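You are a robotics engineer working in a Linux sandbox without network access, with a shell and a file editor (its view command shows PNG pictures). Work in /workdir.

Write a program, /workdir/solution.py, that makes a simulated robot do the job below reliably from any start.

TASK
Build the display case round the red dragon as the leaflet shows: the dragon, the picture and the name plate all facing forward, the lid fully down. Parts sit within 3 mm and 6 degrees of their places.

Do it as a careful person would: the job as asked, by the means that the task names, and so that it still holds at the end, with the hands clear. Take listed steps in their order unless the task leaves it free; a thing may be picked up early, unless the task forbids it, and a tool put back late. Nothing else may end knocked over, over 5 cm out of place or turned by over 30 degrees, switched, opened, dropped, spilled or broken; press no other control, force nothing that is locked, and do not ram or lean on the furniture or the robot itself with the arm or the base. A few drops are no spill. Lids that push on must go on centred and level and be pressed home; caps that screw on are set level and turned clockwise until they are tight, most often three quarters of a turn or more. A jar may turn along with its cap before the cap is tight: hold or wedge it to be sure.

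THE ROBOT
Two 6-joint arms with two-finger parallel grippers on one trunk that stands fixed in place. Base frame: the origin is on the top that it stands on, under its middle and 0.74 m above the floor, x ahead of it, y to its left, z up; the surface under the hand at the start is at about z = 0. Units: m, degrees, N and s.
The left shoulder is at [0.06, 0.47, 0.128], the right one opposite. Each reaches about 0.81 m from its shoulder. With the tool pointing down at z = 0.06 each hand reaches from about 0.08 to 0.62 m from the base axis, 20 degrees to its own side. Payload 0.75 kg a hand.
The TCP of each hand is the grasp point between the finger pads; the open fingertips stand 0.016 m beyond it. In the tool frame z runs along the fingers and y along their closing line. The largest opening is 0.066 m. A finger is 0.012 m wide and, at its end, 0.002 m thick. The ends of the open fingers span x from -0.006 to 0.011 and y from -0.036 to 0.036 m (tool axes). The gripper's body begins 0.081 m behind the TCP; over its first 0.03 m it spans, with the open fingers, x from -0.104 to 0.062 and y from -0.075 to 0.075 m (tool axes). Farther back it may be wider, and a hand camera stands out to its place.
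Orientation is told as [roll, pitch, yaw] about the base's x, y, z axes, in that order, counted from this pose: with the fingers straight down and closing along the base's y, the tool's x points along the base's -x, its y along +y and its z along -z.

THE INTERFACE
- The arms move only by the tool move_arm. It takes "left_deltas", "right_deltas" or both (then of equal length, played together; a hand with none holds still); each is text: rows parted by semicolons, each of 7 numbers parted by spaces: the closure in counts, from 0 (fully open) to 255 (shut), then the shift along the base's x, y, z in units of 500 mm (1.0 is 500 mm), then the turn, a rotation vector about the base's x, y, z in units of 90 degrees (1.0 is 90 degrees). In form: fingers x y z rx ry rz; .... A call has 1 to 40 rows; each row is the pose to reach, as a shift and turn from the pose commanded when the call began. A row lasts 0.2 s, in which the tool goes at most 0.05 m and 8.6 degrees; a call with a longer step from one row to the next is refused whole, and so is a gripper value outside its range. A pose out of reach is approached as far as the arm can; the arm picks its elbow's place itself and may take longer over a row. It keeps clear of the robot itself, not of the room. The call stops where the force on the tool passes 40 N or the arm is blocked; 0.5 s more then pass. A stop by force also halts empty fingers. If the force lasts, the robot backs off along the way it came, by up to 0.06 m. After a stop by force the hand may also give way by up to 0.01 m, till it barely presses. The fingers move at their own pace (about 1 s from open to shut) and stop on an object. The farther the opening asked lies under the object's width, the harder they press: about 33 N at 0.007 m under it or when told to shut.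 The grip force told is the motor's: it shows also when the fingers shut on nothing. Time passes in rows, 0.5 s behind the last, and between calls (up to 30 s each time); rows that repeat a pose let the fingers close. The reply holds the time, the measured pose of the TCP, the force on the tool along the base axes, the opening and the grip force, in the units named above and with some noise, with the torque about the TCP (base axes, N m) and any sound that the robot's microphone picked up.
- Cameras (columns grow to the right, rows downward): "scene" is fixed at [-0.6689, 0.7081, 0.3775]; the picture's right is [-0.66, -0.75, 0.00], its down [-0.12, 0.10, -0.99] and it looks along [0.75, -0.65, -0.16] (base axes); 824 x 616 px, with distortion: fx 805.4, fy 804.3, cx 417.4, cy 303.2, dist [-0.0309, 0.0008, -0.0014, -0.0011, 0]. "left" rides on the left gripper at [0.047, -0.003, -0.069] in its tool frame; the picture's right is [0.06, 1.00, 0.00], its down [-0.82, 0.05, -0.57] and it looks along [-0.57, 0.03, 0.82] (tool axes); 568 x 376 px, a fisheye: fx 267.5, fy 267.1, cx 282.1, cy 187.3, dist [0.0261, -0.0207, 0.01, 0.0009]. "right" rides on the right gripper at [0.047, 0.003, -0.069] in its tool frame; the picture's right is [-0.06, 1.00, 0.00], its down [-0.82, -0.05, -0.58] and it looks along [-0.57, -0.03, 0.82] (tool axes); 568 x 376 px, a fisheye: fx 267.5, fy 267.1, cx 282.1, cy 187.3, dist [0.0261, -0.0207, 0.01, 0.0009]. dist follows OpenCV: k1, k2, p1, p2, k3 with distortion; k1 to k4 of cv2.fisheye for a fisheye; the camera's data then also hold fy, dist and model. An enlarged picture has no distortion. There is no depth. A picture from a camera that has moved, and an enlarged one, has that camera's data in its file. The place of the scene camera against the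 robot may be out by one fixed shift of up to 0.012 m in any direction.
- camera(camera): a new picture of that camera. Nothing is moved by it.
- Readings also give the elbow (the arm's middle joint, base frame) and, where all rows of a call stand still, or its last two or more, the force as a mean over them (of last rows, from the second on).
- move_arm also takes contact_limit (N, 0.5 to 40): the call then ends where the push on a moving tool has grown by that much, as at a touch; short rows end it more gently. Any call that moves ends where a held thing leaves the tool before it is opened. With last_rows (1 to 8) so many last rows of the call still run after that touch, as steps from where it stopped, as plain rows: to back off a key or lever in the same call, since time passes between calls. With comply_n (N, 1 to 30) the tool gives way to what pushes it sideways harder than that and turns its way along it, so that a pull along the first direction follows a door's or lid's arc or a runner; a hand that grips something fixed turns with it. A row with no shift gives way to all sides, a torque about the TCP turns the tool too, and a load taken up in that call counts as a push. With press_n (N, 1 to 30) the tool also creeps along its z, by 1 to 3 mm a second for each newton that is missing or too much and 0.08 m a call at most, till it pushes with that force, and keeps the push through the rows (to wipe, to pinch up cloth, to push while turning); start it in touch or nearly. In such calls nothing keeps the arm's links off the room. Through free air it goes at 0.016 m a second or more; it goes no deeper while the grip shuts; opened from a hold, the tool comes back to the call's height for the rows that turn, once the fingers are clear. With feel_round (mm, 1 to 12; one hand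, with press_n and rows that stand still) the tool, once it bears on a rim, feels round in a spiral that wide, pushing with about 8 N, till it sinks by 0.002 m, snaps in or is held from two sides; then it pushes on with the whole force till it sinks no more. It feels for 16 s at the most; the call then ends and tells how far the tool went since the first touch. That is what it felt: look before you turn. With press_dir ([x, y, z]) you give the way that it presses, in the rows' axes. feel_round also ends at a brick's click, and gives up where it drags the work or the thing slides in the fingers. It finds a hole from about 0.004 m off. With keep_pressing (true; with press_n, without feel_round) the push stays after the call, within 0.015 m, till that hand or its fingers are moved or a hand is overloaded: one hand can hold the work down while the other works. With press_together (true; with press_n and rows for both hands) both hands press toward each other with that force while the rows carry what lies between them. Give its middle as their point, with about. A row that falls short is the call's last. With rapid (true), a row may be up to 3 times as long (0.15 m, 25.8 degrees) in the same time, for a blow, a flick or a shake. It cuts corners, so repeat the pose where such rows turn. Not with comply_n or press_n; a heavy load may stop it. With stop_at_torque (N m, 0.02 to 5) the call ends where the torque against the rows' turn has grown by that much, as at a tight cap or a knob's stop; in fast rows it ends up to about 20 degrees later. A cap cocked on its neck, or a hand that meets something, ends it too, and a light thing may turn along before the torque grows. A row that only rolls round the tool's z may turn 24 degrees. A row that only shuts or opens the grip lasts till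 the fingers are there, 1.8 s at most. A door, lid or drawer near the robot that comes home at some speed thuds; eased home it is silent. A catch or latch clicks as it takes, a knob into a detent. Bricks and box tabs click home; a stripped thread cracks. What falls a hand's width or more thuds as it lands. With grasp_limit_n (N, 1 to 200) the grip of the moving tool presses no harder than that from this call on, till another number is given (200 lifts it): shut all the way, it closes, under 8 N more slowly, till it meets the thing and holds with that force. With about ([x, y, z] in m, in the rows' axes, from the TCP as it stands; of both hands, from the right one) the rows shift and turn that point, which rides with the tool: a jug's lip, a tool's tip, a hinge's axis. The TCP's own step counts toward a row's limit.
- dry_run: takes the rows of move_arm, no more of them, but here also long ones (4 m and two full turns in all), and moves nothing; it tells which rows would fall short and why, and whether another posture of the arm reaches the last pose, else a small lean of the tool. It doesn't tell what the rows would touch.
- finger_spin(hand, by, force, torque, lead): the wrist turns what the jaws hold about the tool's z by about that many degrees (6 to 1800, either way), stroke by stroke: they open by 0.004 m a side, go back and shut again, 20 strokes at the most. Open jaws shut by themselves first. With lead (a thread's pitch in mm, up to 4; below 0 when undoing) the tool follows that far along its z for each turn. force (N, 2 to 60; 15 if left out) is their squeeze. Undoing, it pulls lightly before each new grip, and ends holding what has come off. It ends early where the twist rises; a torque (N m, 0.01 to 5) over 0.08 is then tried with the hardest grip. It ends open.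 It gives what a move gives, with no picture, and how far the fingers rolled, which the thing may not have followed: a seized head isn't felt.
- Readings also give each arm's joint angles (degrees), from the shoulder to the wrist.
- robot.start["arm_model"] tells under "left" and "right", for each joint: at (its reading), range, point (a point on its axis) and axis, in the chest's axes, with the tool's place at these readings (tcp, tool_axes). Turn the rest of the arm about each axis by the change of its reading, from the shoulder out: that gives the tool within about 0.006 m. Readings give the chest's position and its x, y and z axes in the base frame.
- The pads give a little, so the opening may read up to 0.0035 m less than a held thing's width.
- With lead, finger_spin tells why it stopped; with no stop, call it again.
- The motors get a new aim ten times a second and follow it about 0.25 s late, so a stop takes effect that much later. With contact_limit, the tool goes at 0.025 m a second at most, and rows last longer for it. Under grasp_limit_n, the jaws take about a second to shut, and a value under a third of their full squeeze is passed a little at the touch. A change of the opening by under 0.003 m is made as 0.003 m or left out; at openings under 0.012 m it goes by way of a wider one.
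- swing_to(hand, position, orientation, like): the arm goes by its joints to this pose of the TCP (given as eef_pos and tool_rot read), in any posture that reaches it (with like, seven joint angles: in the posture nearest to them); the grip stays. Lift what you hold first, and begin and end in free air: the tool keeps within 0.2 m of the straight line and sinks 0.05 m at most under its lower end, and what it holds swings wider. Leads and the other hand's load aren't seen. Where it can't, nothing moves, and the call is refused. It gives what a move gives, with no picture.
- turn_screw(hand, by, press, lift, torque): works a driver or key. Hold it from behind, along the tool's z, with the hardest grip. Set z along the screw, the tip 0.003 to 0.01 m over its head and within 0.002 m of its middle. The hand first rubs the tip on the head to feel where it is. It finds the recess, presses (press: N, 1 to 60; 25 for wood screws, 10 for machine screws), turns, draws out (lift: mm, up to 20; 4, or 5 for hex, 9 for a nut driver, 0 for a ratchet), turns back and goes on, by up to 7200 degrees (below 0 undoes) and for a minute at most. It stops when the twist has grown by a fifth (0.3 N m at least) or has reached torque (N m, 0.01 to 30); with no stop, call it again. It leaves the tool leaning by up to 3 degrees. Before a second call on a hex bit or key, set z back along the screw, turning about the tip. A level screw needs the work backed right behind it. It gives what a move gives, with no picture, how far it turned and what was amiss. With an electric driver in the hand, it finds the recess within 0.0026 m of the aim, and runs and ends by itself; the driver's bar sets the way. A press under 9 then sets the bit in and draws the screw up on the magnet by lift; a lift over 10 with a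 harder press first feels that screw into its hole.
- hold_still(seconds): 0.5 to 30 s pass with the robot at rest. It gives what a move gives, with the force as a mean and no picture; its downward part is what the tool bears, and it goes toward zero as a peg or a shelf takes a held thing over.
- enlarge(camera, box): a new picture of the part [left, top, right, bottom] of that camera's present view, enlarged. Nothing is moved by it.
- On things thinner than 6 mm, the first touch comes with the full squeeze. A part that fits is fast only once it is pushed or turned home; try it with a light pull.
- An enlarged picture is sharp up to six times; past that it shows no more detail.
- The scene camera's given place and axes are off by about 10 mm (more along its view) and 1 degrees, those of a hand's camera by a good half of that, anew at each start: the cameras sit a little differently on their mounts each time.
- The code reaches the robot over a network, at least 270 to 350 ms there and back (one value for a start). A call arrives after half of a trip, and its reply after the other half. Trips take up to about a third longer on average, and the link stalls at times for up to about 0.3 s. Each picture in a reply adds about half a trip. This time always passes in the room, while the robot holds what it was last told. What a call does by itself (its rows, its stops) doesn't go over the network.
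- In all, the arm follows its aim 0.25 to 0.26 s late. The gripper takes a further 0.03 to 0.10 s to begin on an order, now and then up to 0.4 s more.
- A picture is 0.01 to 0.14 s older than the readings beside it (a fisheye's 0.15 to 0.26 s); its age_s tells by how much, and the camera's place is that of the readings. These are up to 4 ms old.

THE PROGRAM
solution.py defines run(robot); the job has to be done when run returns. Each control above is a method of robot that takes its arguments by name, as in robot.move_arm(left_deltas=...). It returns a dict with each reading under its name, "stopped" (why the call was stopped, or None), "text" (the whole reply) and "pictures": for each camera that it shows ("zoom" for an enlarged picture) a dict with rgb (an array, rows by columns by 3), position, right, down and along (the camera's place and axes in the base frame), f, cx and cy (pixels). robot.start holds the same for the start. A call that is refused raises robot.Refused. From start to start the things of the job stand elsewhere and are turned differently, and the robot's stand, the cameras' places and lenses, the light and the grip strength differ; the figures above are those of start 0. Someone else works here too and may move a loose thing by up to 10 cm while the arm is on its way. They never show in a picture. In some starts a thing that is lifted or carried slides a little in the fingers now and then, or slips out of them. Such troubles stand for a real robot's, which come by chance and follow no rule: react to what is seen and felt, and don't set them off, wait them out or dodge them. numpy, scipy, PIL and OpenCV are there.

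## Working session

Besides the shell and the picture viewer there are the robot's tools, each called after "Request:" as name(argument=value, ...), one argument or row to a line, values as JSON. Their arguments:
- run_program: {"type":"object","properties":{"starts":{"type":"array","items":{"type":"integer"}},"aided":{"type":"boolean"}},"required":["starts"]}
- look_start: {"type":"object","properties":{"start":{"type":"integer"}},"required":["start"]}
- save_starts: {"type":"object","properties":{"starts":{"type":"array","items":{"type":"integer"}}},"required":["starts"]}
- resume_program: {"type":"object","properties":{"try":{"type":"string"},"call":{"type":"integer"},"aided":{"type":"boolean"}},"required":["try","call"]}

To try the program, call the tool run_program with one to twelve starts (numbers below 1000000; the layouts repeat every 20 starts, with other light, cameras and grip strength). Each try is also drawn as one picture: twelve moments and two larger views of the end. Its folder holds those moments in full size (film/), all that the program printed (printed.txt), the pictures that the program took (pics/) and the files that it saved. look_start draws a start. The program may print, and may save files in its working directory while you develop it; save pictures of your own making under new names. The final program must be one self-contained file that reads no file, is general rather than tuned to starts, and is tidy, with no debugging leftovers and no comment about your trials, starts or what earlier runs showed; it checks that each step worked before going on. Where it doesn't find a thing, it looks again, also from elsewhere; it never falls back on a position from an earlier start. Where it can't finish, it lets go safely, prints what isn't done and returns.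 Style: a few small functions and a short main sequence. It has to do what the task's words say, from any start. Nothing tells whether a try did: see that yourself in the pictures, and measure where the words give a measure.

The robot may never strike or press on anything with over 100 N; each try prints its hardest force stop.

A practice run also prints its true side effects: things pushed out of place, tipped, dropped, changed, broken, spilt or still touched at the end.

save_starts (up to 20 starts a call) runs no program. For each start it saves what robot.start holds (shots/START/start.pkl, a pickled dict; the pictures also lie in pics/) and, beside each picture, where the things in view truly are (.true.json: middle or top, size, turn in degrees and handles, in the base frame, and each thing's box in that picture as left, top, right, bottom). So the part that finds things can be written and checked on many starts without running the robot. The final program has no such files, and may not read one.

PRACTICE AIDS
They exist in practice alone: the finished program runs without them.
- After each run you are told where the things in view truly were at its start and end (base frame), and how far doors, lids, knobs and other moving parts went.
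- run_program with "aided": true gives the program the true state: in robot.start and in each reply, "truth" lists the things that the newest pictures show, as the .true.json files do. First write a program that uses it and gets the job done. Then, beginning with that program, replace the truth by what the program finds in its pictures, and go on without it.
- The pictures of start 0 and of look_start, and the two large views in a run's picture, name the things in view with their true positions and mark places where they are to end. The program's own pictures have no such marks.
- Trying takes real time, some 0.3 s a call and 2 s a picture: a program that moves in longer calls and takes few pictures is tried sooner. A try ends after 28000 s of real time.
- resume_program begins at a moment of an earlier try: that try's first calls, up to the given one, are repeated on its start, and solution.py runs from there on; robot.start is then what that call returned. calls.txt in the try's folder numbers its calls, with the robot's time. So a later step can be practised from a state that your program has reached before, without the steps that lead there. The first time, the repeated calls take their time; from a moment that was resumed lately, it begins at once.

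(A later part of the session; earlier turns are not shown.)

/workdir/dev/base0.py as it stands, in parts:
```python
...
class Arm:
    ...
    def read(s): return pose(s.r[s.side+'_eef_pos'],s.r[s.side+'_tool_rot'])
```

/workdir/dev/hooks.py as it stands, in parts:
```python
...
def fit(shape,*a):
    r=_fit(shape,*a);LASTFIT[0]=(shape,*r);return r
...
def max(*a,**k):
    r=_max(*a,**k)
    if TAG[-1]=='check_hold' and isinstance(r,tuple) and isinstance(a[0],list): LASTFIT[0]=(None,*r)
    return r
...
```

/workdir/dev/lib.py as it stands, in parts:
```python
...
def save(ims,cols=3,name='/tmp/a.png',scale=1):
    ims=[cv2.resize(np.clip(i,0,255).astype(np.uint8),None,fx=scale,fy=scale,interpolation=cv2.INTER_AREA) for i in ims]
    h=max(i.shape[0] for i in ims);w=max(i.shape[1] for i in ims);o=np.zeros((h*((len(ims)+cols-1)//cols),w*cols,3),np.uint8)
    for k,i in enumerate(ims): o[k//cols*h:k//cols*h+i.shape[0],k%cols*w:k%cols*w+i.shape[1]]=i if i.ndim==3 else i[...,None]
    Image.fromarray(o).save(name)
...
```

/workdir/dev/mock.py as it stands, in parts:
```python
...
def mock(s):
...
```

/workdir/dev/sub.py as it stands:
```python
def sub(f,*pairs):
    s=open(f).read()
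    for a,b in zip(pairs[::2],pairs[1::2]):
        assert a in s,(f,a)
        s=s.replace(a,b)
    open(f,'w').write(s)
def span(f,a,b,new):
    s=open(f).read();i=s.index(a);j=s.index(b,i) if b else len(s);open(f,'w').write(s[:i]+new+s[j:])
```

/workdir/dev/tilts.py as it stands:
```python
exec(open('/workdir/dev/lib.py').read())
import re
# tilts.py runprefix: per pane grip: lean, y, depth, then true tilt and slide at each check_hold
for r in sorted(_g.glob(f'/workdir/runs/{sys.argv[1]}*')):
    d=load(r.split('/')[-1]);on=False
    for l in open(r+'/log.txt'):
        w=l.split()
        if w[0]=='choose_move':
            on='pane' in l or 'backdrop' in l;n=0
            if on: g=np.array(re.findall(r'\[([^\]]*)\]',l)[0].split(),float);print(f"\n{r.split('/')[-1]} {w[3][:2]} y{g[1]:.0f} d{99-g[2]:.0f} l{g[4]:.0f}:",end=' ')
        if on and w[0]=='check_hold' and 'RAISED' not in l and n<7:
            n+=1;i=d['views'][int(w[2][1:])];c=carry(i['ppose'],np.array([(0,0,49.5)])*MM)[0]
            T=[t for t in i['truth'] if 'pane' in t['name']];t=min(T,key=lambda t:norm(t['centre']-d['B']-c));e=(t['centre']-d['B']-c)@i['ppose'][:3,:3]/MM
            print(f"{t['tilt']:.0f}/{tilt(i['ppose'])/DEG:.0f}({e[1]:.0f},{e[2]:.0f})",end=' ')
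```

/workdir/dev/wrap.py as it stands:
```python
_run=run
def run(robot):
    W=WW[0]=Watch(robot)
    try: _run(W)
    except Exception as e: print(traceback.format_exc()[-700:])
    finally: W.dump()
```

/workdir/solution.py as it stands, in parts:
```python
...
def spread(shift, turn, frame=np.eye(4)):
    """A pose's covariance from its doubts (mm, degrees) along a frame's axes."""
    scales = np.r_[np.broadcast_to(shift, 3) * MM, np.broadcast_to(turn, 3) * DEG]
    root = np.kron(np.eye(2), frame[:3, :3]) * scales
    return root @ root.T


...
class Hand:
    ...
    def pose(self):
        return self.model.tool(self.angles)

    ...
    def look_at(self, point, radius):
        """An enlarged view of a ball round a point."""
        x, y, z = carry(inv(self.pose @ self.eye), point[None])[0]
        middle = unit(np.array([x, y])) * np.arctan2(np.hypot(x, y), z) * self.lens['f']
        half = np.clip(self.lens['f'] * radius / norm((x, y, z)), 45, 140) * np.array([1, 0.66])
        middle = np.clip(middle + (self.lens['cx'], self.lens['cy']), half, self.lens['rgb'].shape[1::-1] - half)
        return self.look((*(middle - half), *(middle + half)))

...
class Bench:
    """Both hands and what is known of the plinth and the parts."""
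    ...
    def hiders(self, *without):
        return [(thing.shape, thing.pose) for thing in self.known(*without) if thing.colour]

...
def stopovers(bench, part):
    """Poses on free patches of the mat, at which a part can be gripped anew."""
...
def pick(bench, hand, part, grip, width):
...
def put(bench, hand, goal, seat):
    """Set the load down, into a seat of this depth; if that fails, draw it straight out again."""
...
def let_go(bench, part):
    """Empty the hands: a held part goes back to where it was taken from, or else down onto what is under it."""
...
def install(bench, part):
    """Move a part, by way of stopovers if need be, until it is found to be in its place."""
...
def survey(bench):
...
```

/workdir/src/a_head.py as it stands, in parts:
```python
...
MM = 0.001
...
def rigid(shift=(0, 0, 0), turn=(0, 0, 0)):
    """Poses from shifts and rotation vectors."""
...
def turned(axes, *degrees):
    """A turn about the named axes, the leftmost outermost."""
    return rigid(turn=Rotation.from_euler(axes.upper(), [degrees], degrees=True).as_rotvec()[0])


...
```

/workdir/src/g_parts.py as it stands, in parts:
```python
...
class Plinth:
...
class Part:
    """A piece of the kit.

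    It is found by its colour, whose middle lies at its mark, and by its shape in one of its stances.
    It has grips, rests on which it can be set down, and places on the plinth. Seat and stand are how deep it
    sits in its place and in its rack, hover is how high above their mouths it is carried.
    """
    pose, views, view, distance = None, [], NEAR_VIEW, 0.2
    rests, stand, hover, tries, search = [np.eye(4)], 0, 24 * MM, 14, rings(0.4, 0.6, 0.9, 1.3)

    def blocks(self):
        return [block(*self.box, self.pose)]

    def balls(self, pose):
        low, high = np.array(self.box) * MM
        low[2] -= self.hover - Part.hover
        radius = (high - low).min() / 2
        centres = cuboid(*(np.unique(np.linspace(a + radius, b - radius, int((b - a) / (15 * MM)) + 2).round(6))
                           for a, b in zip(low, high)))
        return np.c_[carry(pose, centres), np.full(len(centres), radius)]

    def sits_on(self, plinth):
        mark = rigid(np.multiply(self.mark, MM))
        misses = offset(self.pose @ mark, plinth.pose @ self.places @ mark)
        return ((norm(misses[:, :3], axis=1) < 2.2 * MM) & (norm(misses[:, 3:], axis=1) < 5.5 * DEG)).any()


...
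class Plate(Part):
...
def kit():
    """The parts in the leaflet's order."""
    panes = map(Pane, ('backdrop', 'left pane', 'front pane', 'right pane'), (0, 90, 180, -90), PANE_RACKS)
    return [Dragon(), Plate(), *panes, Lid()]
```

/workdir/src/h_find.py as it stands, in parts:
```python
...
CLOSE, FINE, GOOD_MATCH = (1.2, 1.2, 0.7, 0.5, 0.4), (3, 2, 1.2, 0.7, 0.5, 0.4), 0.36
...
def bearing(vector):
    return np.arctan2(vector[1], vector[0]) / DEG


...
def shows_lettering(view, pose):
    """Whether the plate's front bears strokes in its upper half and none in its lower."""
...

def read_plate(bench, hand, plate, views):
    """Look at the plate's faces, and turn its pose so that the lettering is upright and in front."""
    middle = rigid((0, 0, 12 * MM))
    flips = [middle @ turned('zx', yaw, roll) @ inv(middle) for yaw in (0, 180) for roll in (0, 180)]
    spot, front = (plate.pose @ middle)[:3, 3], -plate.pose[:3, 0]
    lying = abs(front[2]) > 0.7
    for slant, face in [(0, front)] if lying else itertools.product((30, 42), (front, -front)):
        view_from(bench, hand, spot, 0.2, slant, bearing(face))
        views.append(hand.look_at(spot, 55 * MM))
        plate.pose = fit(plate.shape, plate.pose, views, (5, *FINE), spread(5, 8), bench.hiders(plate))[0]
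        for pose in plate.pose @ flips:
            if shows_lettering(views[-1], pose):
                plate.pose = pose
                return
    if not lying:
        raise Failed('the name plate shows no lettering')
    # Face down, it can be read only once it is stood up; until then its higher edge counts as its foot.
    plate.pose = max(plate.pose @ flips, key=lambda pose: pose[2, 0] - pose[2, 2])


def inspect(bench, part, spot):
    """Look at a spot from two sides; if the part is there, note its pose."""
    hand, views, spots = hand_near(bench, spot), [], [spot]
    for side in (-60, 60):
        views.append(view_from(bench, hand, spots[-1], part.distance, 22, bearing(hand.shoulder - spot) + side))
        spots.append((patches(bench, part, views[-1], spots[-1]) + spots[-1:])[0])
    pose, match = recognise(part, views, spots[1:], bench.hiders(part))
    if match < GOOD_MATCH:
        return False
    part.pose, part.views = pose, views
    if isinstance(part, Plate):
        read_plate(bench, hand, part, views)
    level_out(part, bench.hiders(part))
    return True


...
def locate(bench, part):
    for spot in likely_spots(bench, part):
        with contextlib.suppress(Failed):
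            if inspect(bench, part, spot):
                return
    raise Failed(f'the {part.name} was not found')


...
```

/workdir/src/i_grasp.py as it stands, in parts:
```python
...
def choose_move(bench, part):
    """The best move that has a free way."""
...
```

```bash
cd /workdir && python3 - <<'E'
L=[l.split(None,3) for l in open('runs/030_start105/calls.txt')]
o='';t0=0
for n,t,_,w in L:
    t=float(t);d=t-t0;t0=t
    c='e' if w.startswith('enl') else 'm'
    if len(w.split())>1: c='['+w.strip()[9:40]+']'
    if d>9: o+=f' <{n}:{d:.0f}s>'
    o+=c
print(o)
E
sh dev/lg 031_start105 | grep -A75 "choose_move.*right pane" | grep -v settle | cut -c1-150 | head -70; python3 dev/tilts.py 031
```

```text
eemeeeeemeeemmemememmeemememeemememeemeemeemememmeemmemememememmmmmmemmemme <76:12s>mmemmmmmemmmmmmmmmemmmmmmmmmmmemmmmmmmmmmmmm <120:9s>mmemememe <129:9s>mmemmmmemmemmmmmememeemeemeemeemeemememeemmeme <175:24s>mmemmmmmmemmmmmmmmemmememmmmmmemmmmmmmmmememeemmeme <226:22s>mmemmmmemmmmemmememmmmemmmmmmmmmmememeemmeme <270:17s>mmemmmmemmmmmmemmememmmmemmmmmmmmmememeemmeme <315:23s>mmemmmmmmemmemme <331:10s>mmemmemmmmmmmmmmememeemmeme <358:21s>mmemmemmmmmmemme <374:11s>mmemmmmemmmmmmmmememeemmeme <401:20s>mmemmemmmmemme <415:10s>mmemmemmmmmmmmmmmememeemmeme <443:24s>mmemmmmmmemmmmmmemmemmmmememeemmeme <478:24s>mmemmmmmmemmmmemme <496:11s>mmemmmmemmmmmmmmmememeemmeme <524:24s>mmemmmmemmemmememmmmemmmmmmmmmememeemmeme <565:19s>mmemmmmemmmmmmemmemmmmememeemmeme <598:23s>mmemmmmmmmmemmmmmmemmememmmmemmmmmmmmememeemmeme <646:24s>mmemmmmemmemme <660:10s>memmemmmmmmmmmmememeemmeme <686:22s>mmemmmmemmmmemmememmmmmmemmmmmmmmmmememeemmemem
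 choose_move c364 v85 right pane left [-0 0 61 0 -21 -90] 0.003 [10 -49.3 38 0 -0 90 ] 0.1
 travel c365 v85 [-0 2 -1]
 L c366 v86 loc1 j0.6 m0.55 [-90 185.5 8 0 -1 0 ] 
 L c371 v87 loc1 j0.8 m0.55 [-90 185.5 8 0 -1 0 ] 
 L c378 v88 loc1 j1.0 m0.55 [-90 185.5 8 0 -1 0 ] 
 H c381 v89 loc1 j0.4 m0.55 at [-91.7 184 74.1 -0.2 -1 -0.3] tip [0 0.6 58.6] gap 2.0 
 pick c381 v89
 travel c382 v89 [-1 -1 4]
 H c383 v90 loc1 j0.9 m0.55 at [9.9 -52.3 180 -0.4 1 89.8] tip [0 0.6 58.6] gap 2.0 
 lower c391 v90 -0.2,0.1,-0.1@126.1 0.2,-0.6,-0.2@124.2 0.1,0.1,-0.2@122.0 -0.0,0.3,-0.2@122.2
 H c393 v91 loc1 j0.4 m0.55 at [10.1 -49.4 171.2 0.2 -0 89.9] tip [0 0.6 58.6] gap 2.0 
 lower c398 v91 -0.4,-0.3,0.2@128.4 0.2,-0.3,0.1@124.4 0.2,-0.1,0.1@122.4 -0.1,-0.0,-0.0@122.3
 H c400 v92 loc1 j0.4 m0.55 at [10.9 -49.2 177 0.5 0.1 89.9] tip [0 0.6 58.6] gap 2.0 
 lower c409 v92 -1.2,-0.5,-0.1@126.0 -1.2,-0.3,-0.1@122.7 -1.0,-0.2,-0.1@121.8 -1.0,-0.1,-0.1@121.9
 H c411 v93 loc1 j0.3 m0.55 at [11.8 -51.1 172.4 -0.3 -0.2 89.8] tip [0 0.6 58.6] gap 2.0 
 lower c417 v93 -0.2,-1.3,-0.3@127.5 -0.4,-1.1,-0.6@124.6 -0.3,-0.9,-0.7@122.4 -0.5,-0.6,-0.8@122.6
 H c419 v94 loc1 j0.3 m0.55 at [8 -49 172.6 1.2 0.2 89.9] tip [0 0.6 58.6] gap 2.0 
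 lower c430 v94 -1.9,0.9,0.1@125.8 -1.5,0.2,-0.1@121.8 -1.5,0.3,-0.0@121.3 -1.4,0.0,-0.1@121.4
 H c432 v95 loc1 j0.3 m0.55 at [13.2 -48.1 171 -1 -0.1 90.2] tip [0 0.6 58.6] gap 2.0 
 lower c439 v95 2.2,-1.4,-0.1@125.9 1.4,-0.2,-0.2@122.8 1.6,-0.1,-0.2@123.0 1.5,0.4,-0.1@122.8
 H c441 v96 loc1 j0.2 m0.55 at [9.7 -48 173.3 0.1 0.2 90.1] tip [0 0.6 58.6] gap 2.0 
 lower c454 v96 -0.5,0.5,-0.2@126.5 -0.2,-0.1,-0.3@123.9 -0.4,0.4,-0.2@122.0 -0.7,0.5,0.0@122.0
 H c456 v97 loc1 j0.7 m0.55 at [10.6 -51.2 171.3 0.1 0 90.1] tip [0 0.6 58.6] gap 2.0 
 lower c465 v97 0.5,-0.9,0.3@131.9 0.4,-0.5,0.1@129.4 0.2,-0.6,0.0@128.9 0.1,-0.5,-0.1@128.9
 H c467 v98 loc1 j0.2 m0.55 at [8.5 -48.4 179.2 1.7 -0 90.1] tip [0 0.6 58.6] gap 2.0 
 lower c478 v98 -3.4,-0.9,-0.4@132.3 -3.6,0.1,-0.6@129.6 -3.6,-0.3,-0.7@127.5 -3.6,-0.7,-0.7@127.5
 H c480 v99 loc1 j0.7 m0.55 at [14.5 -50.1 177 -1.5 -0.2 90 ] tip [0 0.6 58.6] gap 2.0 
 lower c490 v99 3.1,0.1,0.2@134.4 2.9,0.8,0.1@130.4 2.9,1.0,0.1@130.0 2.9,1.0,-0.0@129.9
 H c492 v100 loc1 j0.1 m0.55 at [10.4 -49.6 178.6 0.4 0 89.9] tip [0 0.6 58.6] gap 2.0 
 lower c508 v100 -1.4,-1.3,-0.0@130.7 -1.3,-1.2,0.1@128.2 -1.2,-1.3,-0.0@128.3 -1.2,-1.0,-0.1@128.5
 H c510 v101 loc1 j0.6 m0.55 at [10.1 -49.3 179.3 -0 0.1 90.2] tip [0 0.6 58.6] gap 2.0 
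 lower c523 v101 0.0,0.9,-0.2@133.3 -0.0,0.8,-0.2@130.0 -0.0,0.8,-0.2@130.0 0.1,0.9,-0.2@129.4
 H c525 v102 loc1 j0.4 m0.55 at [8.6 -48.6 181.5 0.7 -0 89.8] tip [0 0.6 58.6] gap 2.0 
 lower c534 v102 -0.9,-0.1,-0.1@132.6 -0.5,0.2,-0.1@129.6 -1.1,1.4,-0.2@128.0 -0.8,1.3,-0.2@127.7
 H c536 v103 loc1 j0.4 m0.55 at [11.3 -49 178.2 -0.6 -0.1 89.8] tip [0 0.6 58.6] gap 2.0 
 lower c548 v103 1.1,-0.2,0.1@134.1 0.7,1.0,0.1@131.2 0.7,0.9,0.1@130.1 -0.1,-0.3,-0.1@129.5
 enter RAISED Failed('the right pane does not go in') call 548 v 103
 put RAISED Failed('the right pane does not go in') call 549 v 103
 H c550 v104 loc1 j0.6 m0.55 at [10.6 -48.9 149.5 -0.1 0 90 ] tip [0 0.6 88.1] gap 2.0 
 travel c551 v104 [-1 1 1]
 H c552 v105 loc1 j0.8 m0.55 at [-91 186.6 70 0.1 -1.1 0.1] tip [0 0.6 88.1] gap 2.0 
 lower c565 v105 -1.3,-1.7,-0.6@36.9 -0.6,-1.9,-0.6@33.7 -0.9,-1.4,-0.6@30.7 -1.1,-0.9,-0.7@27.9
 H c567 v106 loc1 j0.4 m0.55 at [-89.1 185.2 45.7 0.3 -0.9 0.3] tip [0 0.6 88.1] gap 2.0 
 lower c576 v106 0.2,0.1,0.0@29.6 0.7,-0.5,0.0@26.1 0.7,-1.9,0.1@25.5 1.9,-4.3,-0.1@25.0
 H c578 v107 loc1 j0.2 m0.55 at [-89.4 187 44.9 0.7 -0.8 0.1] tip [0 0.6 88.1] gap 2.0 
 lower c589 v107 0.6,1.5,-0.2@28.4 0.2,1.1,-0.2@25.7 1.0,-0.9,0.0@25.3 1.5,-2.6,0.1@25.2
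 H c591 v108 loc1 j1.2 m0.55 at [-89.3 184.3 44.9 -0.6 -1.1 -0.1] tip [0 0.6 88.1] gap 2.0 
 lower c605 v108 -0.3,-1.7,-0.2@26.6 -0.5,-1.5,-0.2@23.3 -1.0,-0.9,-0.2@20.1 -1.2,-1.5,-0.6@17.3
 enter c605 v108
 lower c610 v108 -1.0,-0.8,-0.5@6.1 -0.5,-0.9,-0.5@1.2 2.7,-2.9,-0.1@1.0 4.6,-7.4,0.2@1.3
 put c612 v108
 inspect c616 v110 plinth True [10 0 36] m0.55 [0.1 0.3 -0 0 0 -0.1] 
 locate c616 v110 plinth [0.1 0.3 -0 0 -0 -0.1]
 find_in_rack c618 v111 right pane [-90 187.5 8 0 -1 0 ]
 choose_move c618 v111 right pane left [-0 0 61 0 -21 -90] 0.003 [10 -49.3 38 -0 -0 89.9] 0.1
 travel c619 v111 [1 -1 1]
 L c620 v112 loc1 j0.7 m0.55 [-90 187.5 8 0 -1 0 ] 
 L c625 v113 loc1 j0.9 m0.55 [-90 187.5 8 0 -1 0 ] 
 L c628 v114 loc1 j0.6 m0.55 [-90 187.5 8 0 -1 0 ] 
 H c631 v115 loc1 j0.5 m0.55 at [-90.9 188.4 71.6 -0 -1.3 0 ] tip [-0 -1 60.3] gap 2.0 
 pick c631 v115
 travel c632 v115 [-3 0 6]
 H c633 v116 loc1 j0.4 m0.55 at [8 -50.2 182 -0.2 0.6 89.8] tip [-0 -1 60.3] gap 2.0 
 lower c648 v116 -0.6,-0.1,-0.2@113.2 -0.2,-0.9,-0.2@109.6 0.2,0.2,-0.3@108.1 -0.0,0.8,-0.2@105.6
 H c650 v117 loc1 j0.3 m0.55 at [10.2 -48.9 153.7 -0 0.2 90 ] tip [-0 -1 60.3] gap 2.0 
 lower c664 v117 0.4,-1.5,-0.1@102.9 0.3,-1.4,-0.1@99.8 0.2,-0.8,-0.2@99.1 -0.3,-0.4,-0.3@98.5
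 H c666 v118 loc1 j0.3 m0.55 at [8.9 -50.2 150.7 0.4 0.1 89.6] tip [-0 -1 60.3] gap 2.0 
 lower c682 v118 -1.9,0.5,-0.2@91.2 -2.0,0.5,-0.3@89.5 -1.9,0.3,-0.3@87.4 -2.0,-0.0,-0.4@84.6
 enter c682 v118
 lower c697 v118 -2.3,-1.0,-0.3@16.7 -2.1,-1.2,-0.4@11.2 -2.1,-1.0,-0.4@4.8 -2.0,-0.9,-0.4@-0.3

031_start105 ba y-0 d42 l-9: 1/1(-0,0) 0/0(-1,0) 0/0(0,1) 
031_start105 le y0 d42 l-0: 1/1(-0,-8) 0/1(-0,-9) 0/0(-0,-8) 
031_start105 fr y0 d46 l-0: 1/1(-0,-0) 1/1(-0,-0) 0/0(-0,0) 
031_start105 ri y0 d38 l-21: 2/1(3,-24) 1/1(3,-24) 2/0(3,-24) 2/1(3,-24) 1/0(3,-23) 3/1(3,-23) 1/1(3,-23) 
031_start105 ri y0 d38 l-21: 1/1(-1,1) 1/1(-1,0) 0/0(-1,1) 0/0(-2,1) 
```

Request:
save_starts(
  starts=[105],
)

```text
shots/105: start.pkl, pics/000_scene.true.json, pics/000_right.true.json, pics/000_left.true.json
```

```bash
cd /workdir && cat > /tmp/pl.py <<'E'
__name__='x'
exec(open('/workdir/dev/mock.py').read())
middle=rigid((0,0,.012));flips=np.array([middle@turned('zx',a,c)@inv(middle) for a in (0,180) for c in (0,180)])
def desc(p):
    c=(p@middle)[:2,3]/MM
    s='up' if p[2,2]>.7 else 'INV' if p[2,2]<-.7 else 'facedown' if p[2,0]>0 else 'faceup'
    return f'{s}({c[0]:.0f},{c[1]:.0f},{bearing(p[:3,1])-90:.0f})'
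s=int(sys.argv[1])
for seed in range(int(sys.argv[2]),int(sys.argv[3])):
    np.random.seed(seed)
    b=mock(s);b.parts[0].pose=b.parts[0].places[0];p=b.parts[1]
    true=rigid((-.115,-.195,.0115))@turned('zy',0,-90)@inv(middle)@flips[0]
    o=[]
    for k in range(14):
        p.pose=true
        if true[2,0]>.7 and k and np.random.rand()<.5: p.pose=true@flips[1];o.append('?')
        o.append(desc(true))
        try: h,g,w,goal,seat=choose_move(b,p)
        except Failed as e: o.append('FAIL');continue
        o.append(f"-{h.side[0]}{w/MM:.0f}->")
        true=goal@inv(p.pose)@true
        if seat: o.append('SEAT '+desc(true));break
    print(*o,flush=True)
E
(python3 /tmp/pl.py 5 0 3 > /tmp/o1 & python3 /tmp/pl.py 5 3 6 > /tmp/o2; wait); cat /tmp/o1 /tmp/o2
```

```text
facedown(-115,-195,0) -r56-> up(-105,-220,-180) -r56-> SEAT up(-66,0,0)
facedown(-115,-195,0) -r56-> up(-115,-180,-180) -r56-> SEAT up(-66,0,0)
facedown(-115,-195,0) -r56-> up(-115,-220,-180) -r56-> SEAT up(-66,0,0)
facedown(-115,-195,0) -r56-> up(-115,-160,-180) -r56-> SEAT up(-66,0,0)
facedown(-115,-195,0) -r56-> up(-115,-140,-180) -r56-> SEAT up(-66,0,0)
facedown(-115,-195,0) -r56-> up(-105,-160,-240) -r56-> SEAT up(-66,0,0)
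```

```bash
cd /workdir && sed -i 's/@flips\[0\]$/@flips[seed%4]/; s/ and k and / and /' /tmp/pl.py && (python3 /tmp/pl.py 5 0 4 > /tmp/o1 & python3 /tmp/pl.py 5 4 8 > /tmp/o2; wait); cat /tmp/o1 /tmp/o2
cat > /tmp/peek.py <<'E'
def run(robot):
    r=robot.camera(camera='scene')
    print(sorted(robot.start.keys()))
    print([t for t in r['truth'] if 'plate' in t['name']])
E
cp /tmp/peek.py solution.py
```

```text
facedown(-115,-195,0) -r56-> up(-115,-260,-180) -r56-> SEAT up(-66,0,0)
? facedown(-115,-195,-180) -r56-> INV(-105,-180,0) -r56-> facedown(-62,-140,0) -r56-> up(-115,-200,-150) -r56-> SEAT up(-66,0,0)
faceup(-115,-195,-180) -r56-> SEAT up(-66,0,0)
faceup(-115,-195,0) -r56-> up(-115,-80,30) -r56-> SEAT up(-66,-0,0)
facedown(-115,-195,0) -r56-> up(-105,-160,-90) -l56-> SEAT up(-66,0,0)
? facedown(-115,-195,-180) -r56-> INV(-115,-180,30) -r56-> ? facedown(-117,-260,0) -r56-> INV(-105,-200,-60) -r56-> faceup(-127,-260,-180) -r56-> SEAT up(-66,-0,0)
faceup(-115,-195,-180) -r56-> SEAT up(-66,0,0)
faceup(-115,-195,0) -r56-> up(-115,-180,30) -r56-> SEAT up(-66,-0,0)
```

Request:
resume_program(
  try="030_start105",
  call=174,
  aided=true,
)

```text
start 105: the program ran to its end; ended at 363 s after 1 calls; force stops 0; side effects: none; picture: runs/033_start105/film.png
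truly, at the start (base frame, m): dragon figurine middle [0.29, -0.32, 0.014], turned 174.0 degrees; name plate middle [0.206, -0.162, 0.02], turned -90.0 degrees; backdrop panel middle [0.379, 0.23, 0.058], turned -90.0 degrees; acrylic pane middle [0.319, 0.23, 0.058], turned -90.0 degrees; acrylic pane middle [0.259, 0.23, 0.058], turned -90.0 degrees; acrylic pane middle [0.199, 0.23, 0.058], turned -90.0 degrees; case lid middle [0.345, -0.14, 0.025], turned -90.0 degrees; case plinth middle [0.286, 0.045, 0.073], turned -90.0 degrees; work board middle [0.29, 0.045, 0.016], turned -90.0 degrees; display case leaflet middle [0.55, 0.045, 0.133], turned -90.0 degrees
truly, at the end (base frame, m): dragon figurine middle [0.301, 0.044, 0.075], turned -91.0 degrees; name plate middle [0.192, -0.162, 0.012], turned -89.0 degrees; backdrop panel middle [0.379, 0.23, 0.058], turned -90.0 degrees; acrylic pane middle [0.319, 0.23, 0.058], turned -90.0 degrees; acrylic pane middle [0.259, 0.23, 0.058], turned -90.0 degrees; acrylic pane middle [0.199, 0.23, 0.058], turned -90.0 degrees; case lid middle [0.345, -0.14, 0.025], turned -90.0 degrees; case plinth middle [0.286, 0.045, 0.073], turned -90.0 degrees; work board middle [0.29, 0.045, 0.016], turned -90.0 degrees; display case leaflet middle [0.55, 0.045, 0.133], turned -90.0 degrees
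['1.49 times; it has an f, cx and cy of its own', 'arm_model', 'chest axes', 'chest position', 'left_contact_force', 'left_eef_pos', 'left_elbow', 'left_finger_gap', 'left_grasp_force', 'left_joint angles', 'left_tool_rot', 'left_torque', 'pictures', 'right_contact_force', 'right_eef_pos', 'right_elbow', 'right_finger_gap', 'right_grasp_force', 'right_joint angles', 'right_tool_rot', 'right_torque', 'stopped', 'text', 'time_s', 'truth']
[{'name': 'name plate', 'centre': [0.192, -0.162, 0.012], 'size': [0.056, 0.007, 0.024], 'yaw': -89.0, 'tilt': 90, 'foot_top_z': [0.008, 0.015]}]
```

```bash
cd /workdir && sed -i '/start.keys/d' /tmp/peek.py && cp /tmp/peek.py solution.py && cp /tmp/peek.py dev/peek.py
```

```text
(no output)
```

Request:
resume_program(
  try="030_start105",
  call=225,
  aided=true,
)

```text
start 105: the program ran to its end; ended at 484 s after 1 calls; force stops 0; side effects: none; picture: runs/034_start105/film.png
truly, at the start (base frame, m): dragon figurine middle [0.29, -0.32, 0.014], turned 174.0 degrees; name plate middle [0.206, -0.162, 0.02], turned -90.0 degrees; backdrop panel middle [0.379, 0.23, 0.058], turned -90.0 degrees; acrylic pane middle [0.319, 0.23, 0.058], turned -90.0 degrees; acrylic pane middle [0.259, 0.23, 0.058], turned -90.0 degrees; acrylic pane middle [0.199, 0.23, 0.058], turned -90.0 degrees; case lid middle [0.345, -0.14, 0.025], turned -90.0 degrees; case plinth middle [0.286, 0.045, 0.073], turned -90.0 degrees; work board middle [0.29, 0.045, 0.016], turned -90.0 degrees; display case leaflet middle [0.55, 0.045, 0.133], turned -90.0 degrees
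truly, at the end (base frame, m): dragon figurine middle [0.301, 0.044, 0.075], turned -91.0 degrees; name plate middle [0.191, -0.168, 0.012], turned -89.0 degrees; backdrop panel middle [0.379, 0.23, 0.058], turned -90.0 degrees; acrylic pane middle [0.319, 0.23, 0.058], turned -90.0 degrees; acrylic pane middle [0.259, 0.23, 0.058], turned -90.0 degrees; case lid middle [0.345, -0.14, 0.025], turned -90.0 degrees; case plinth middle [0.286, 0.045, 0.073], turned -90.0 degrees; work board middle [0.29, 0.045, 0.016], turned -90.0 degrees; display case leaflet middle [0.55, 0.045, 0.133], turned -90.0 degrees
[{'name': 'name plate', 'centre': [0.191, -0.168, 0.012], 'size': [0.056, 0.007, 0.024], 'yaw': -89.0, 'tilt': 90, 'foot_top_z': [0.008, 0.015]}]
```

Request:
resume_program(
  try="030_start105",
  call=269,
  aided=true,
)

```text
start 105: the program ran to its end; ended at 594 s after 1 calls; force stops 0; side effects: none; picture: runs/035_start105/film.png
truly, at the start (base frame, m): dragon figurine middle [0.29, -0.32, 0.014], turned 174.0 degrees; name plate middle [0.206, -0.162, 0.02], turned -90.0 degrees; backdrop panel middle [0.379, 0.23, 0.058], turned -90.0 degrees; acrylic pane middle [0.319, 0.23, 0.058], turned -90.0 degrees; acrylic pane middle [0.259, 0.23, 0.058], turned -90.0 degrees; acrylic pane middle [0.199, 0.23, 0.058], turned -90.0 degrees; case lid middle [0.345, -0.14, 0.025], turned -90.0 degrees; case plinth middle [0.286, 0.045, 0.073], turned -90.0 degrees; work board middle [0.29, 0.045, 0.016], turned -90.0 degrees; display case leaflet middle [0.55, 0.045, 0.133], turned -90.0 degrees
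truly, at the end (base frame, m): dragon figurine middle [0.301, 0.044, 0.075], turned -91.0 degrees; name plate middle [0.192, -0.17, 0.012], turned -90.0 degrees; backdrop panel middle [0.381, 0.23, 0.058], turned -90.0 degrees; acrylic pane middle [0.321, 0.23, 0.058], turned -90.0 degrees; acrylic pane middle [0.261, 0.23, 0.058], turned -90.0 degrees; case lid middle [0.345, -0.14, 0.025], turned -90.0 degrees; case plinth middle [0.286, 0.045, 0.073], turned -90.0 degrees; work board middle [0.29, 0.045, 0.016], turned -90.0 degrees; display case leaflet middle [0.55, 0.045, 0.133], turned -90.0 degrees
[{'name': 'name plate', 'centre': [0.192, -0.17, 0.012], 'size': [0.056, 0.007, 0.024], 'yaw': -90.0, 'tilt': 90, 'foot_top_z': [0.008, 0.015]}]
```

Request:
resume_program(
  try="030_start105",
  call=314,
  aided=true,
)

```text
start 105: the program ran to its end; ended at 694 s after 1 calls; force stops 0; side effects: none; picture: runs/036_start105/film.png
truly, at the start (base frame, m): dragon figurine middle [0.29, -0.32, 0.014], turned 174.0 degrees; name plate middle [0.206, -0.162, 0.02], turned -90.0 degrees; backdrop panel middle [0.379, 0.23, 0.058], turned -90.0 degrees; acrylic pane middle [0.319, 0.23, 0.058], turned -90.0 degrees; acrylic pane middle [0.259, 0.23, 0.058], turned -90.0 degrees; acrylic pane middle [0.199, 0.23, 0.058], turned -90.0 degrees; case lid middle [0.345, -0.14, 0.025], turned -90.0 degrees; case plinth middle [0.286, 0.045, 0.073], turned -90.0 degrees; work board middle [0.29, 0.045, 0.016], turned -90.0 degrees; display case leaflet middle [0.55, 0.045, 0.133], turned -90.0 degrees
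truly, at the end (base frame, m): dragon figurine middle [0.301, 0.044, 0.075], turned -91.0 degrees; name plate middle [0.193, -0.178, 0.012], turned -84.0 degrees; backdrop panel middle [0.379, 0.23, 0.058], turned -90.0 degrees; acrylic pane middle [0.319, 0.23, 0.058], turned -90.0 degrees; acrylic pane middle [0.259, 0.23, 0.058], turned -90.0 degrees; case lid middle [0.345, -0.14, 0.025], turned -90.0 degrees; case plinth middle [0.286, 0.045, 0.073], turned -90.0 degrees; work board middle [0.29, 0.045, 0.016], turned -90.0 degrees; display case leaflet middle [0.55, 0.045, 0.133], turned -90.0 degrees
[{'name': 'name plate', 'centre': [0.193, -0.178, 0.012], 'size': [0.056, 0.007, 0.024], 'yaw': -84.0, 'tilt': 90, 'foot_top_z': [0.008, 0.015]}]
```

Request:
resume_program(
  try="030_start105",
  call=400,
  aided=true,
)

```text
start 105: the program ran to its end; ended at 911 s after 1 calls; force stops 0; side effects: none; picture: runs/037_start105/film.png
truly, at the start (base frame, m): dragon figurine middle [0.29, -0.32, 0.014], turned 174.0 degrees; name plate middle [0.206, -0.162, 0.02], turned -90.0 degrees; backdrop panel middle [0.379, 0.23, 0.058], turned -90.0 degrees; acrylic pane middle [0.319, 0.23, 0.058], turned -90.0 degrees; acrylic pane middle [0.259, 0.23, 0.058], turned -90.0 degrees; acrylic pane middle [0.199, 0.23, 0.058], turned -90.0 degrees; case lid middle [0.345, -0.14, 0.025], turned -90.0 degrees; case plinth middle [0.286, 0.045, 0.073], turned -90.0 degrees; work board middle [0.29, 0.045, 0.016], turned -90.0 degrees; display case leaflet middle [0.55, 0.045, 0.133], turned -90.0 degrees
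truly, at the end (base frame, m): dragon figurine middle [0.301, 0.044, 0.075], turned -91.0 degrees; name plate middle [0.196, -0.172, 0.012], turned -86.0 degrees; backdrop panel middle [0.381, 0.23, 0.058], turned -90.0 degrees; acrylic pane middle [0.321, 0.23, 0.058], turned -90.0 degrees; acrylic pane middle [0.261, 0.23, 0.058], turned -90.0 degrees; case lid middle [0.345, -0.14, 0.025], turned -90.0 degrees; case plinth middle [0.286, 0.045, 0.073], turned -90.0 degrees; work board middle [0.29, 0.045, 0.016], turned -90.0 degrees; display case leaflet middle [0.55, 0.045, 0.133], turned -90.0 degrees
[{'name': 'name plate', 'centre': [0.196, -0.172, 0.012], 'size': [0.056, 0.007, 0.024], 'yaw': -86.0, 'tilt': 90, 'foot_top_z': [0.008, 0.015]}]
```

```bash
cd /workdir && cat src/*.py > solution.py
```

```text
(no output)
```

```bash
cd /workdir; cat > dev/peek.py <<'E'
import numpy as np
from PIL import Image
def run(robot):
    r=robot.camera(camera='scene');p=r['pictures']['scene']
    t=[t for t in r['truth'] if 'plate' in t['name']][0];print(t)
    d=np.array(t['centre'])-p['position'];c=np.array([p['cx'],p['cy']])+p['f']*np.array([d@p['right'],d@p['down']])/(d@p['along'])
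    z=robot.enlarge(camera='scene',box=[int(x) for x in (*(c-(70,52)),*(c+(70,52)))])['pictures']['zoom']['rgb']
    h=robot.enlarge(camera='right',box=[142,0,426,188])['pictures']['zoom']['rgb']
    Image.fromarray(np.hstack([z[:560],h[:560]])).save('peek.jpg')
E
cp dev/peek.py solution.py
```

```text
(no output)
```

Request:
resume_program(
  try="030_start105",
  call=205,
  aided=true,
)

```text
start 105: the program ran to its end; ended at 442 s after 3 calls; force stops 0; side effects: case plate is still touched; picture: runs/038_start105/film.png
truly, at the start (base frame, m): dragon figurine middle [0.29, -0.32, 0.014], turned 174.0 degrees; name plate middle [0.206, -0.162, 0.02], turned -90.0 degrees; backdrop panel middle [0.379, 0.23, 0.058], turned -90.0 degrees; acrylic pane middle [0.319, 0.23, 0.058], turned -90.0 degrees; acrylic pane middle [0.259, 0.23, 0.058], turned -90.0 degrees; acrylic pane middle [0.199, 0.23, 0.058], turned -90.0 degrees; case lid middle [0.345, -0.14, 0.025], turned -90.0 degrees; case plinth middle [0.286, 0.045, 0.073], turned -90.0 degrees; work board middle [0.29, 0.045, 0.016], turned -90.0 degrees; display case leaflet middle [0.55, 0.045, 0.133], turned -90.0 degrees
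truly, at the end (base frame, m): dragon figurine middle [0.301, 0.044, 0.075], turned -91.0 degrees; name plate middle [0.174, -0.095, 0.043], turned -60.0 degrees; backdrop panel middle [0.379, 0.23, 0.058], turned -90.0 degrees; acrylic pane middle [0.319, 0.23, 0.058], turned -90.0 degrees; acrylic pane middle [0.259, 0.23, 0.058], turned -90.0 degrees; acrylic pane middle [0.199, 0.23, 0.058], turned -90.0 degrees; case lid middle [0.345, -0.14, 0.025], turned -90.0 degrees; case plinth middle [0.286, 0.045, 0.073], turned -90.0 degrees; work board middle [0.29, 0.045, 0.016], turned -90.0 degrees; display case leaflet middle [0.55, 0.045, 0.133], turned -90.0 degrees
{'name': 'name plate', 'centre': [0.174, -0.095, 0.043], 'size': [0.056, 0.007, 0.024], 'yaw': -60.0, 'tilt': 180, 'foot_top_z': [0.031, 0.056]}
```

Request:
resume_program(
  try="030_start105",
  call=211,
  aided=true,
)

```text
start 105: the program ran to its end; ended at 450 s after 3 calls; force stops 0; side effects: case plate is still touched; picture: runs/039_start105/film.png
truly, at the start (base frame, m): dragon figurine middle [0.29, -0.32, 0.014], turned 174.0 degrees; name plate middle [0.206, -0.162, 0.02], turned -90.0 degrees; backdrop panel middle [0.379, 0.23, 0.058], turned -90.0 degrees; acrylic pane middle [0.319, 0.23, 0.058], turned -90.0 degrees; acrylic pane middle [0.259, 0.23, 0.058], turned -90.0 degrees; acrylic pane middle [0.199, 0.23, 0.058], turned -90.0 degrees; case lid middle [0.345, -0.14, 0.025], turned -90.0 degrees; case plinth middle [0.286, 0.045, 0.073], turned -90.0 degrees; work board middle [0.29, 0.045, 0.016], turned -90.0 degrees; display case leaflet middle [0.55, 0.045, 0.133], turned -90.0 degrees
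truly, at the end (base frame, m): dragon figurine middle [0.301, 0.044, 0.075], turned -91.0 degrees; name plate middle [0.174, -0.098, 0.021], turned -60.0 degrees; backdrop panel middle [0.379, 0.23, 0.058], turned -90.0 degrees; acrylic pane middle [0.319, 0.23, 0.058], turned -90.0 degrees; acrylic pane middle [0.259, 0.23, 0.058], turned -90.0 degrees; acrylic pane middle [0.199, 0.23, 0.058], turned -90.0 degrees; case lid middle [0.345, -0.14, 0.025], turned -90.0 degrees; case plinth middle [0.286, 0.045, 0.073], turned -90.0 degrees; work board middle [0.29, 0.045, 0.016], turned -90.0 degrees; display case leaflet middle [0.55, 0.045, 0.133], turned -90.0 degrees
{'name': 'name plate', 'centre': [0.174, -0.098, 0.021], 'size': [0.056, 0.007, 0.024], 'yaw': -60.0, 'tilt': 179, 'foot_top_z': [0.008, 0.033]}
```

Request:
resume_program(
  try="030_start105",
  call=212,
  aided=true,
)

```text
start 105: the program ran to its end; ended at 452 s after 3 calls; force stops 0; side effects: none; picture: runs/040_start105/film.png
truly, at the start (base frame, m): dragon figurine middle [0.29, -0.32, 0.014], turned 174.0 degrees; name plate middle [0.206, -0.162, 0.02], turned -90.0 degrees; backdrop panel middle [0.379, 0.23, 0.058], turned -90.0 degrees; acrylic pane middle [0.319, 0.23, 0.058], turned -90.0 degrees; acrylic pane middle [0.259, 0.23, 0.058], turned -90.0 degrees; acrylic pane middle [0.199, 0.23, 0.058], turned -90.0 degrees; case lid middle [0.345, -0.14, 0.025], turned -90.0 degrees; case plinth middle [0.286, 0.045, 0.073], turned -90.0 degrees; work board middle [0.29, 0.045, 0.016], turned -90.0 degrees; display case leaflet middle [0.55, 0.045, 0.133], turned -90.0 degrees
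truly, at the end (base frame, m): dragon figurine middle [0.301, 0.044, 0.075], turned -91.0 degrees; name plate middle [0.174, -0.098, 0.02], turned -60.0 degrees; backdrop panel middle [0.379, 0.23, 0.058], turned -90.0 degrees; acrylic pane middle [0.319, 0.23, 0.058], turned -90.0 degrees; acrylic pane middle [0.259, 0.23, 0.058], turned -90.0 degrees; acrylic pane middle [0.199, 0.23, 0.058], turned -90.0 degrees; case lid middle [0.345, -0.14, 0.025], turned -90.0 degrees; case plinth middle [0.286, 0.045, 0.073], turned -90.0 degrees; work board middle [0.29, 0.045, 0.016], turned -90.0 degrees; display case leaflet middle [0.55, 0.045, 0.133], turned -90.0 degrees
{'name': 'name plate', 'centre': [0.174, -0.098, 0.02], 'size': [0.056, 0.007, 0.024], 'yaw': -60.0, 'tilt': 180, 'foot_top_z': [0.008, 0.032]}
```

```bash
cd /workdir && cat src/*.py > solution.py; rm -f /tmp/a.png; python3 - <<'E'
import glob,numpy as np
from PIL import Image
f=sorted(glob.glob('runs/*/peek.jpg'));print(f)
im=Image.fromarray(np.vstack([np.array(Image.open(x)) for x in f]));im.resize((im.width*3//4,im.height*3//4)).save('/tmp/a.png')
E
```

```text
['runs/038_start105/peek.jpg', 'runs/039_start105/peek.jpg', 'runs/040_start105/peek.jpg']
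```

View /tmp/a.png

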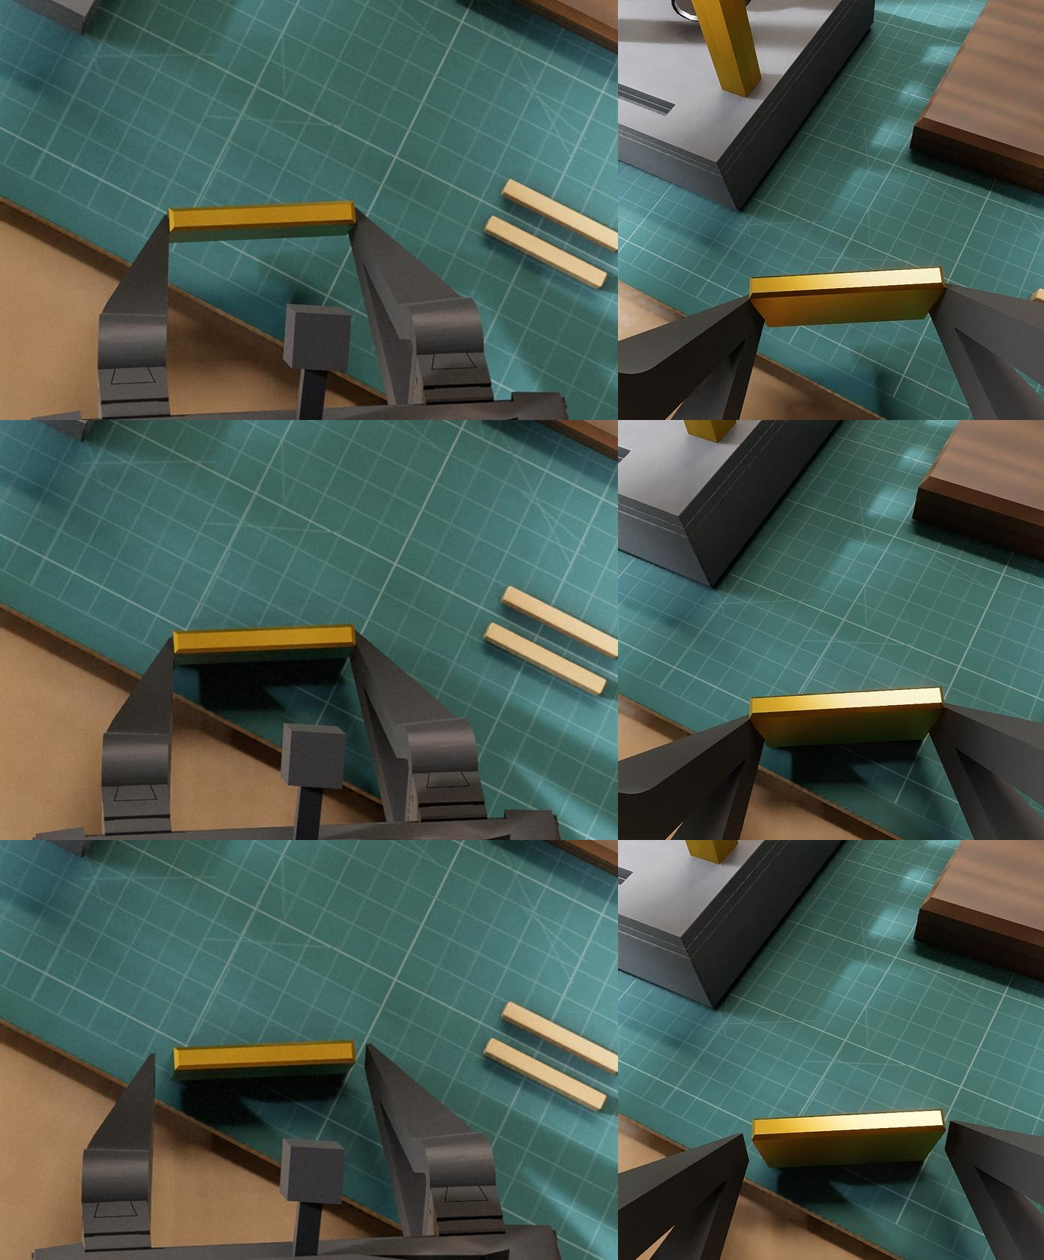

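```bash
cd /workdir; sh dev/lg 029_start11 | grep "name plate" | grep -v inspect | cut -c1-150; python3 - <<'E'
exec(open('dev/sub.py').read())
sub('src/h_find.py','''def read_plate(bench, hand, plate, views):
    """Look at the plate's faces, and turn its pose so that the lettering is upright and in front."""
''','''def read_plate(bench, hand, plate, before):
    """Look at the plate's faces, and turn its pose so that the lettering is upright and in front."""
''','''        views.append(hand.look_at(spot, 55 * MM))
        plate.pose = fit(plate.shape, plate.pose, views, (5, *FINE), spread(5, 8), bench.hiders(plate))[0]
''','''        plate.views.append(hand.look_at(spot, 55 * MM))
        plate.pose = fit(plate.shape, plate.pose, plate.views, (5, *FINE), spread(5, 8), bench.hiders(plate))[0]
''','shows_lettering(views[-1], pose)','shows_lettering(plate.views[-1], pose)',
'''    # Face down, it can be read only once it is stood up; until then its higher edge counts as its foot.
    plate.pose = max(plate.pose @ flips, key=lambda pose: pose[2, 0] - pose[2, 2])
''','''    # Face down, it can be read only once it is stood up. Until then its ends are taken to point as they
    # did before, or else its higher edge is taken for its foot.
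    ends = np.zeros(3) if before is None else before[:3, 1]
    plate.pose = max(plate.pose @ flips, key=lambda pose: pose[2, 0] + pose[:3, 1] @ ends / 2 - pose[2, 2])
''','''    part.pose, part.views = pose, views
    if isinstance(part, Plate):
        read_plate(bench, hand, part, views)''','''    before, part.pose, part.views = part.pose, pose, views
    if isinstance(part, Plate):
        read_plate(bench, hand, part, before)''')
sub('src/g_parts.py','0, 24 * MM, 14, rings','0, 24 * MM, 20, rings')
E
cat > dev/exp6.py <<'E'
# dev scenario: lay the plate face down, believe the wrong foot, then install it
def run(robot):
    bench=Bench(robot,Plinth(),kit());survey(bench)
    dragon,part=bench.parts[:2]
    install(bench,dragon)
    keep=Plate.places,Plate.seat
    Plate.places=[p for p in stopovers(bench,part) if p[2,0]>.7][:40];Plate.seat=0
    hand,grip,width,goal,seat=choose_move(bench,part)
    Plate.places,Plate.seat=keep
    try:
        pick(bench,hand,part,grip,width);put(bench,hand,goal,0)
    except Failed as e: print('setup',e);let_go(bench,part)
    mid=rigid((0,0,.012));part.pose=part.pose@mid@turned('x',180)@inv(mid)
    locate(bench,part)
    install(bench,part);print('plate in')
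E
cat src/*.py dev/watch.py dev/hooks.py dev/exp6.py dev/wrap.py > solution.py
```

```text
 locate c37 v22 name plate [-149.4 -13.4 10.1 156.4 -75.6 175.6]
 choose_move c96 v37 name plate right [-0.8 0 12.1 180 -50 0 ] 0.056 [-115 -220 11.5 0 -90 0 ] 0.0
 locate c136 v47 name plate [-138.7 -220 11.2 179.2 -87.3 1.2]
 choose_move c140 v49 name plate right [-0.8 0 10.9 0 50 0 ] 0.056 [-115 -160 8 0 0 -150] 0.0
 locate c175 v59 name plate [-113.6 -157.2 11.5 -178.1 -88 28.4]
 choose_move c179 v61 name plate right [-0.9 0 11.2 0 70 0 ] 0.056 [-105 -160 11.5 150 -90 0 ] 0.0
 locate c212 v71 name plate [-83.6 -170.9 12.3 164.5 -86.5 165.5]
 choose_move c216 v73 name plate right [-0.8 0 10.9 0 50 0 ] 0.056 [-115 -200 8 0 0 180] 0.0
 locate c261 v83 name plate [-116.4 -198.8 8 0 0 -179.7]
 choose_move c265 v85 name plate right [0.3 0 10.6 0 -20 0 ] 0.056 [-65.8 0.1 31 -0 0 0.1] 0.007
 locate c302 v95 name plate [-65.7 0.2 30.7 0 -1.4 -0 ]
```

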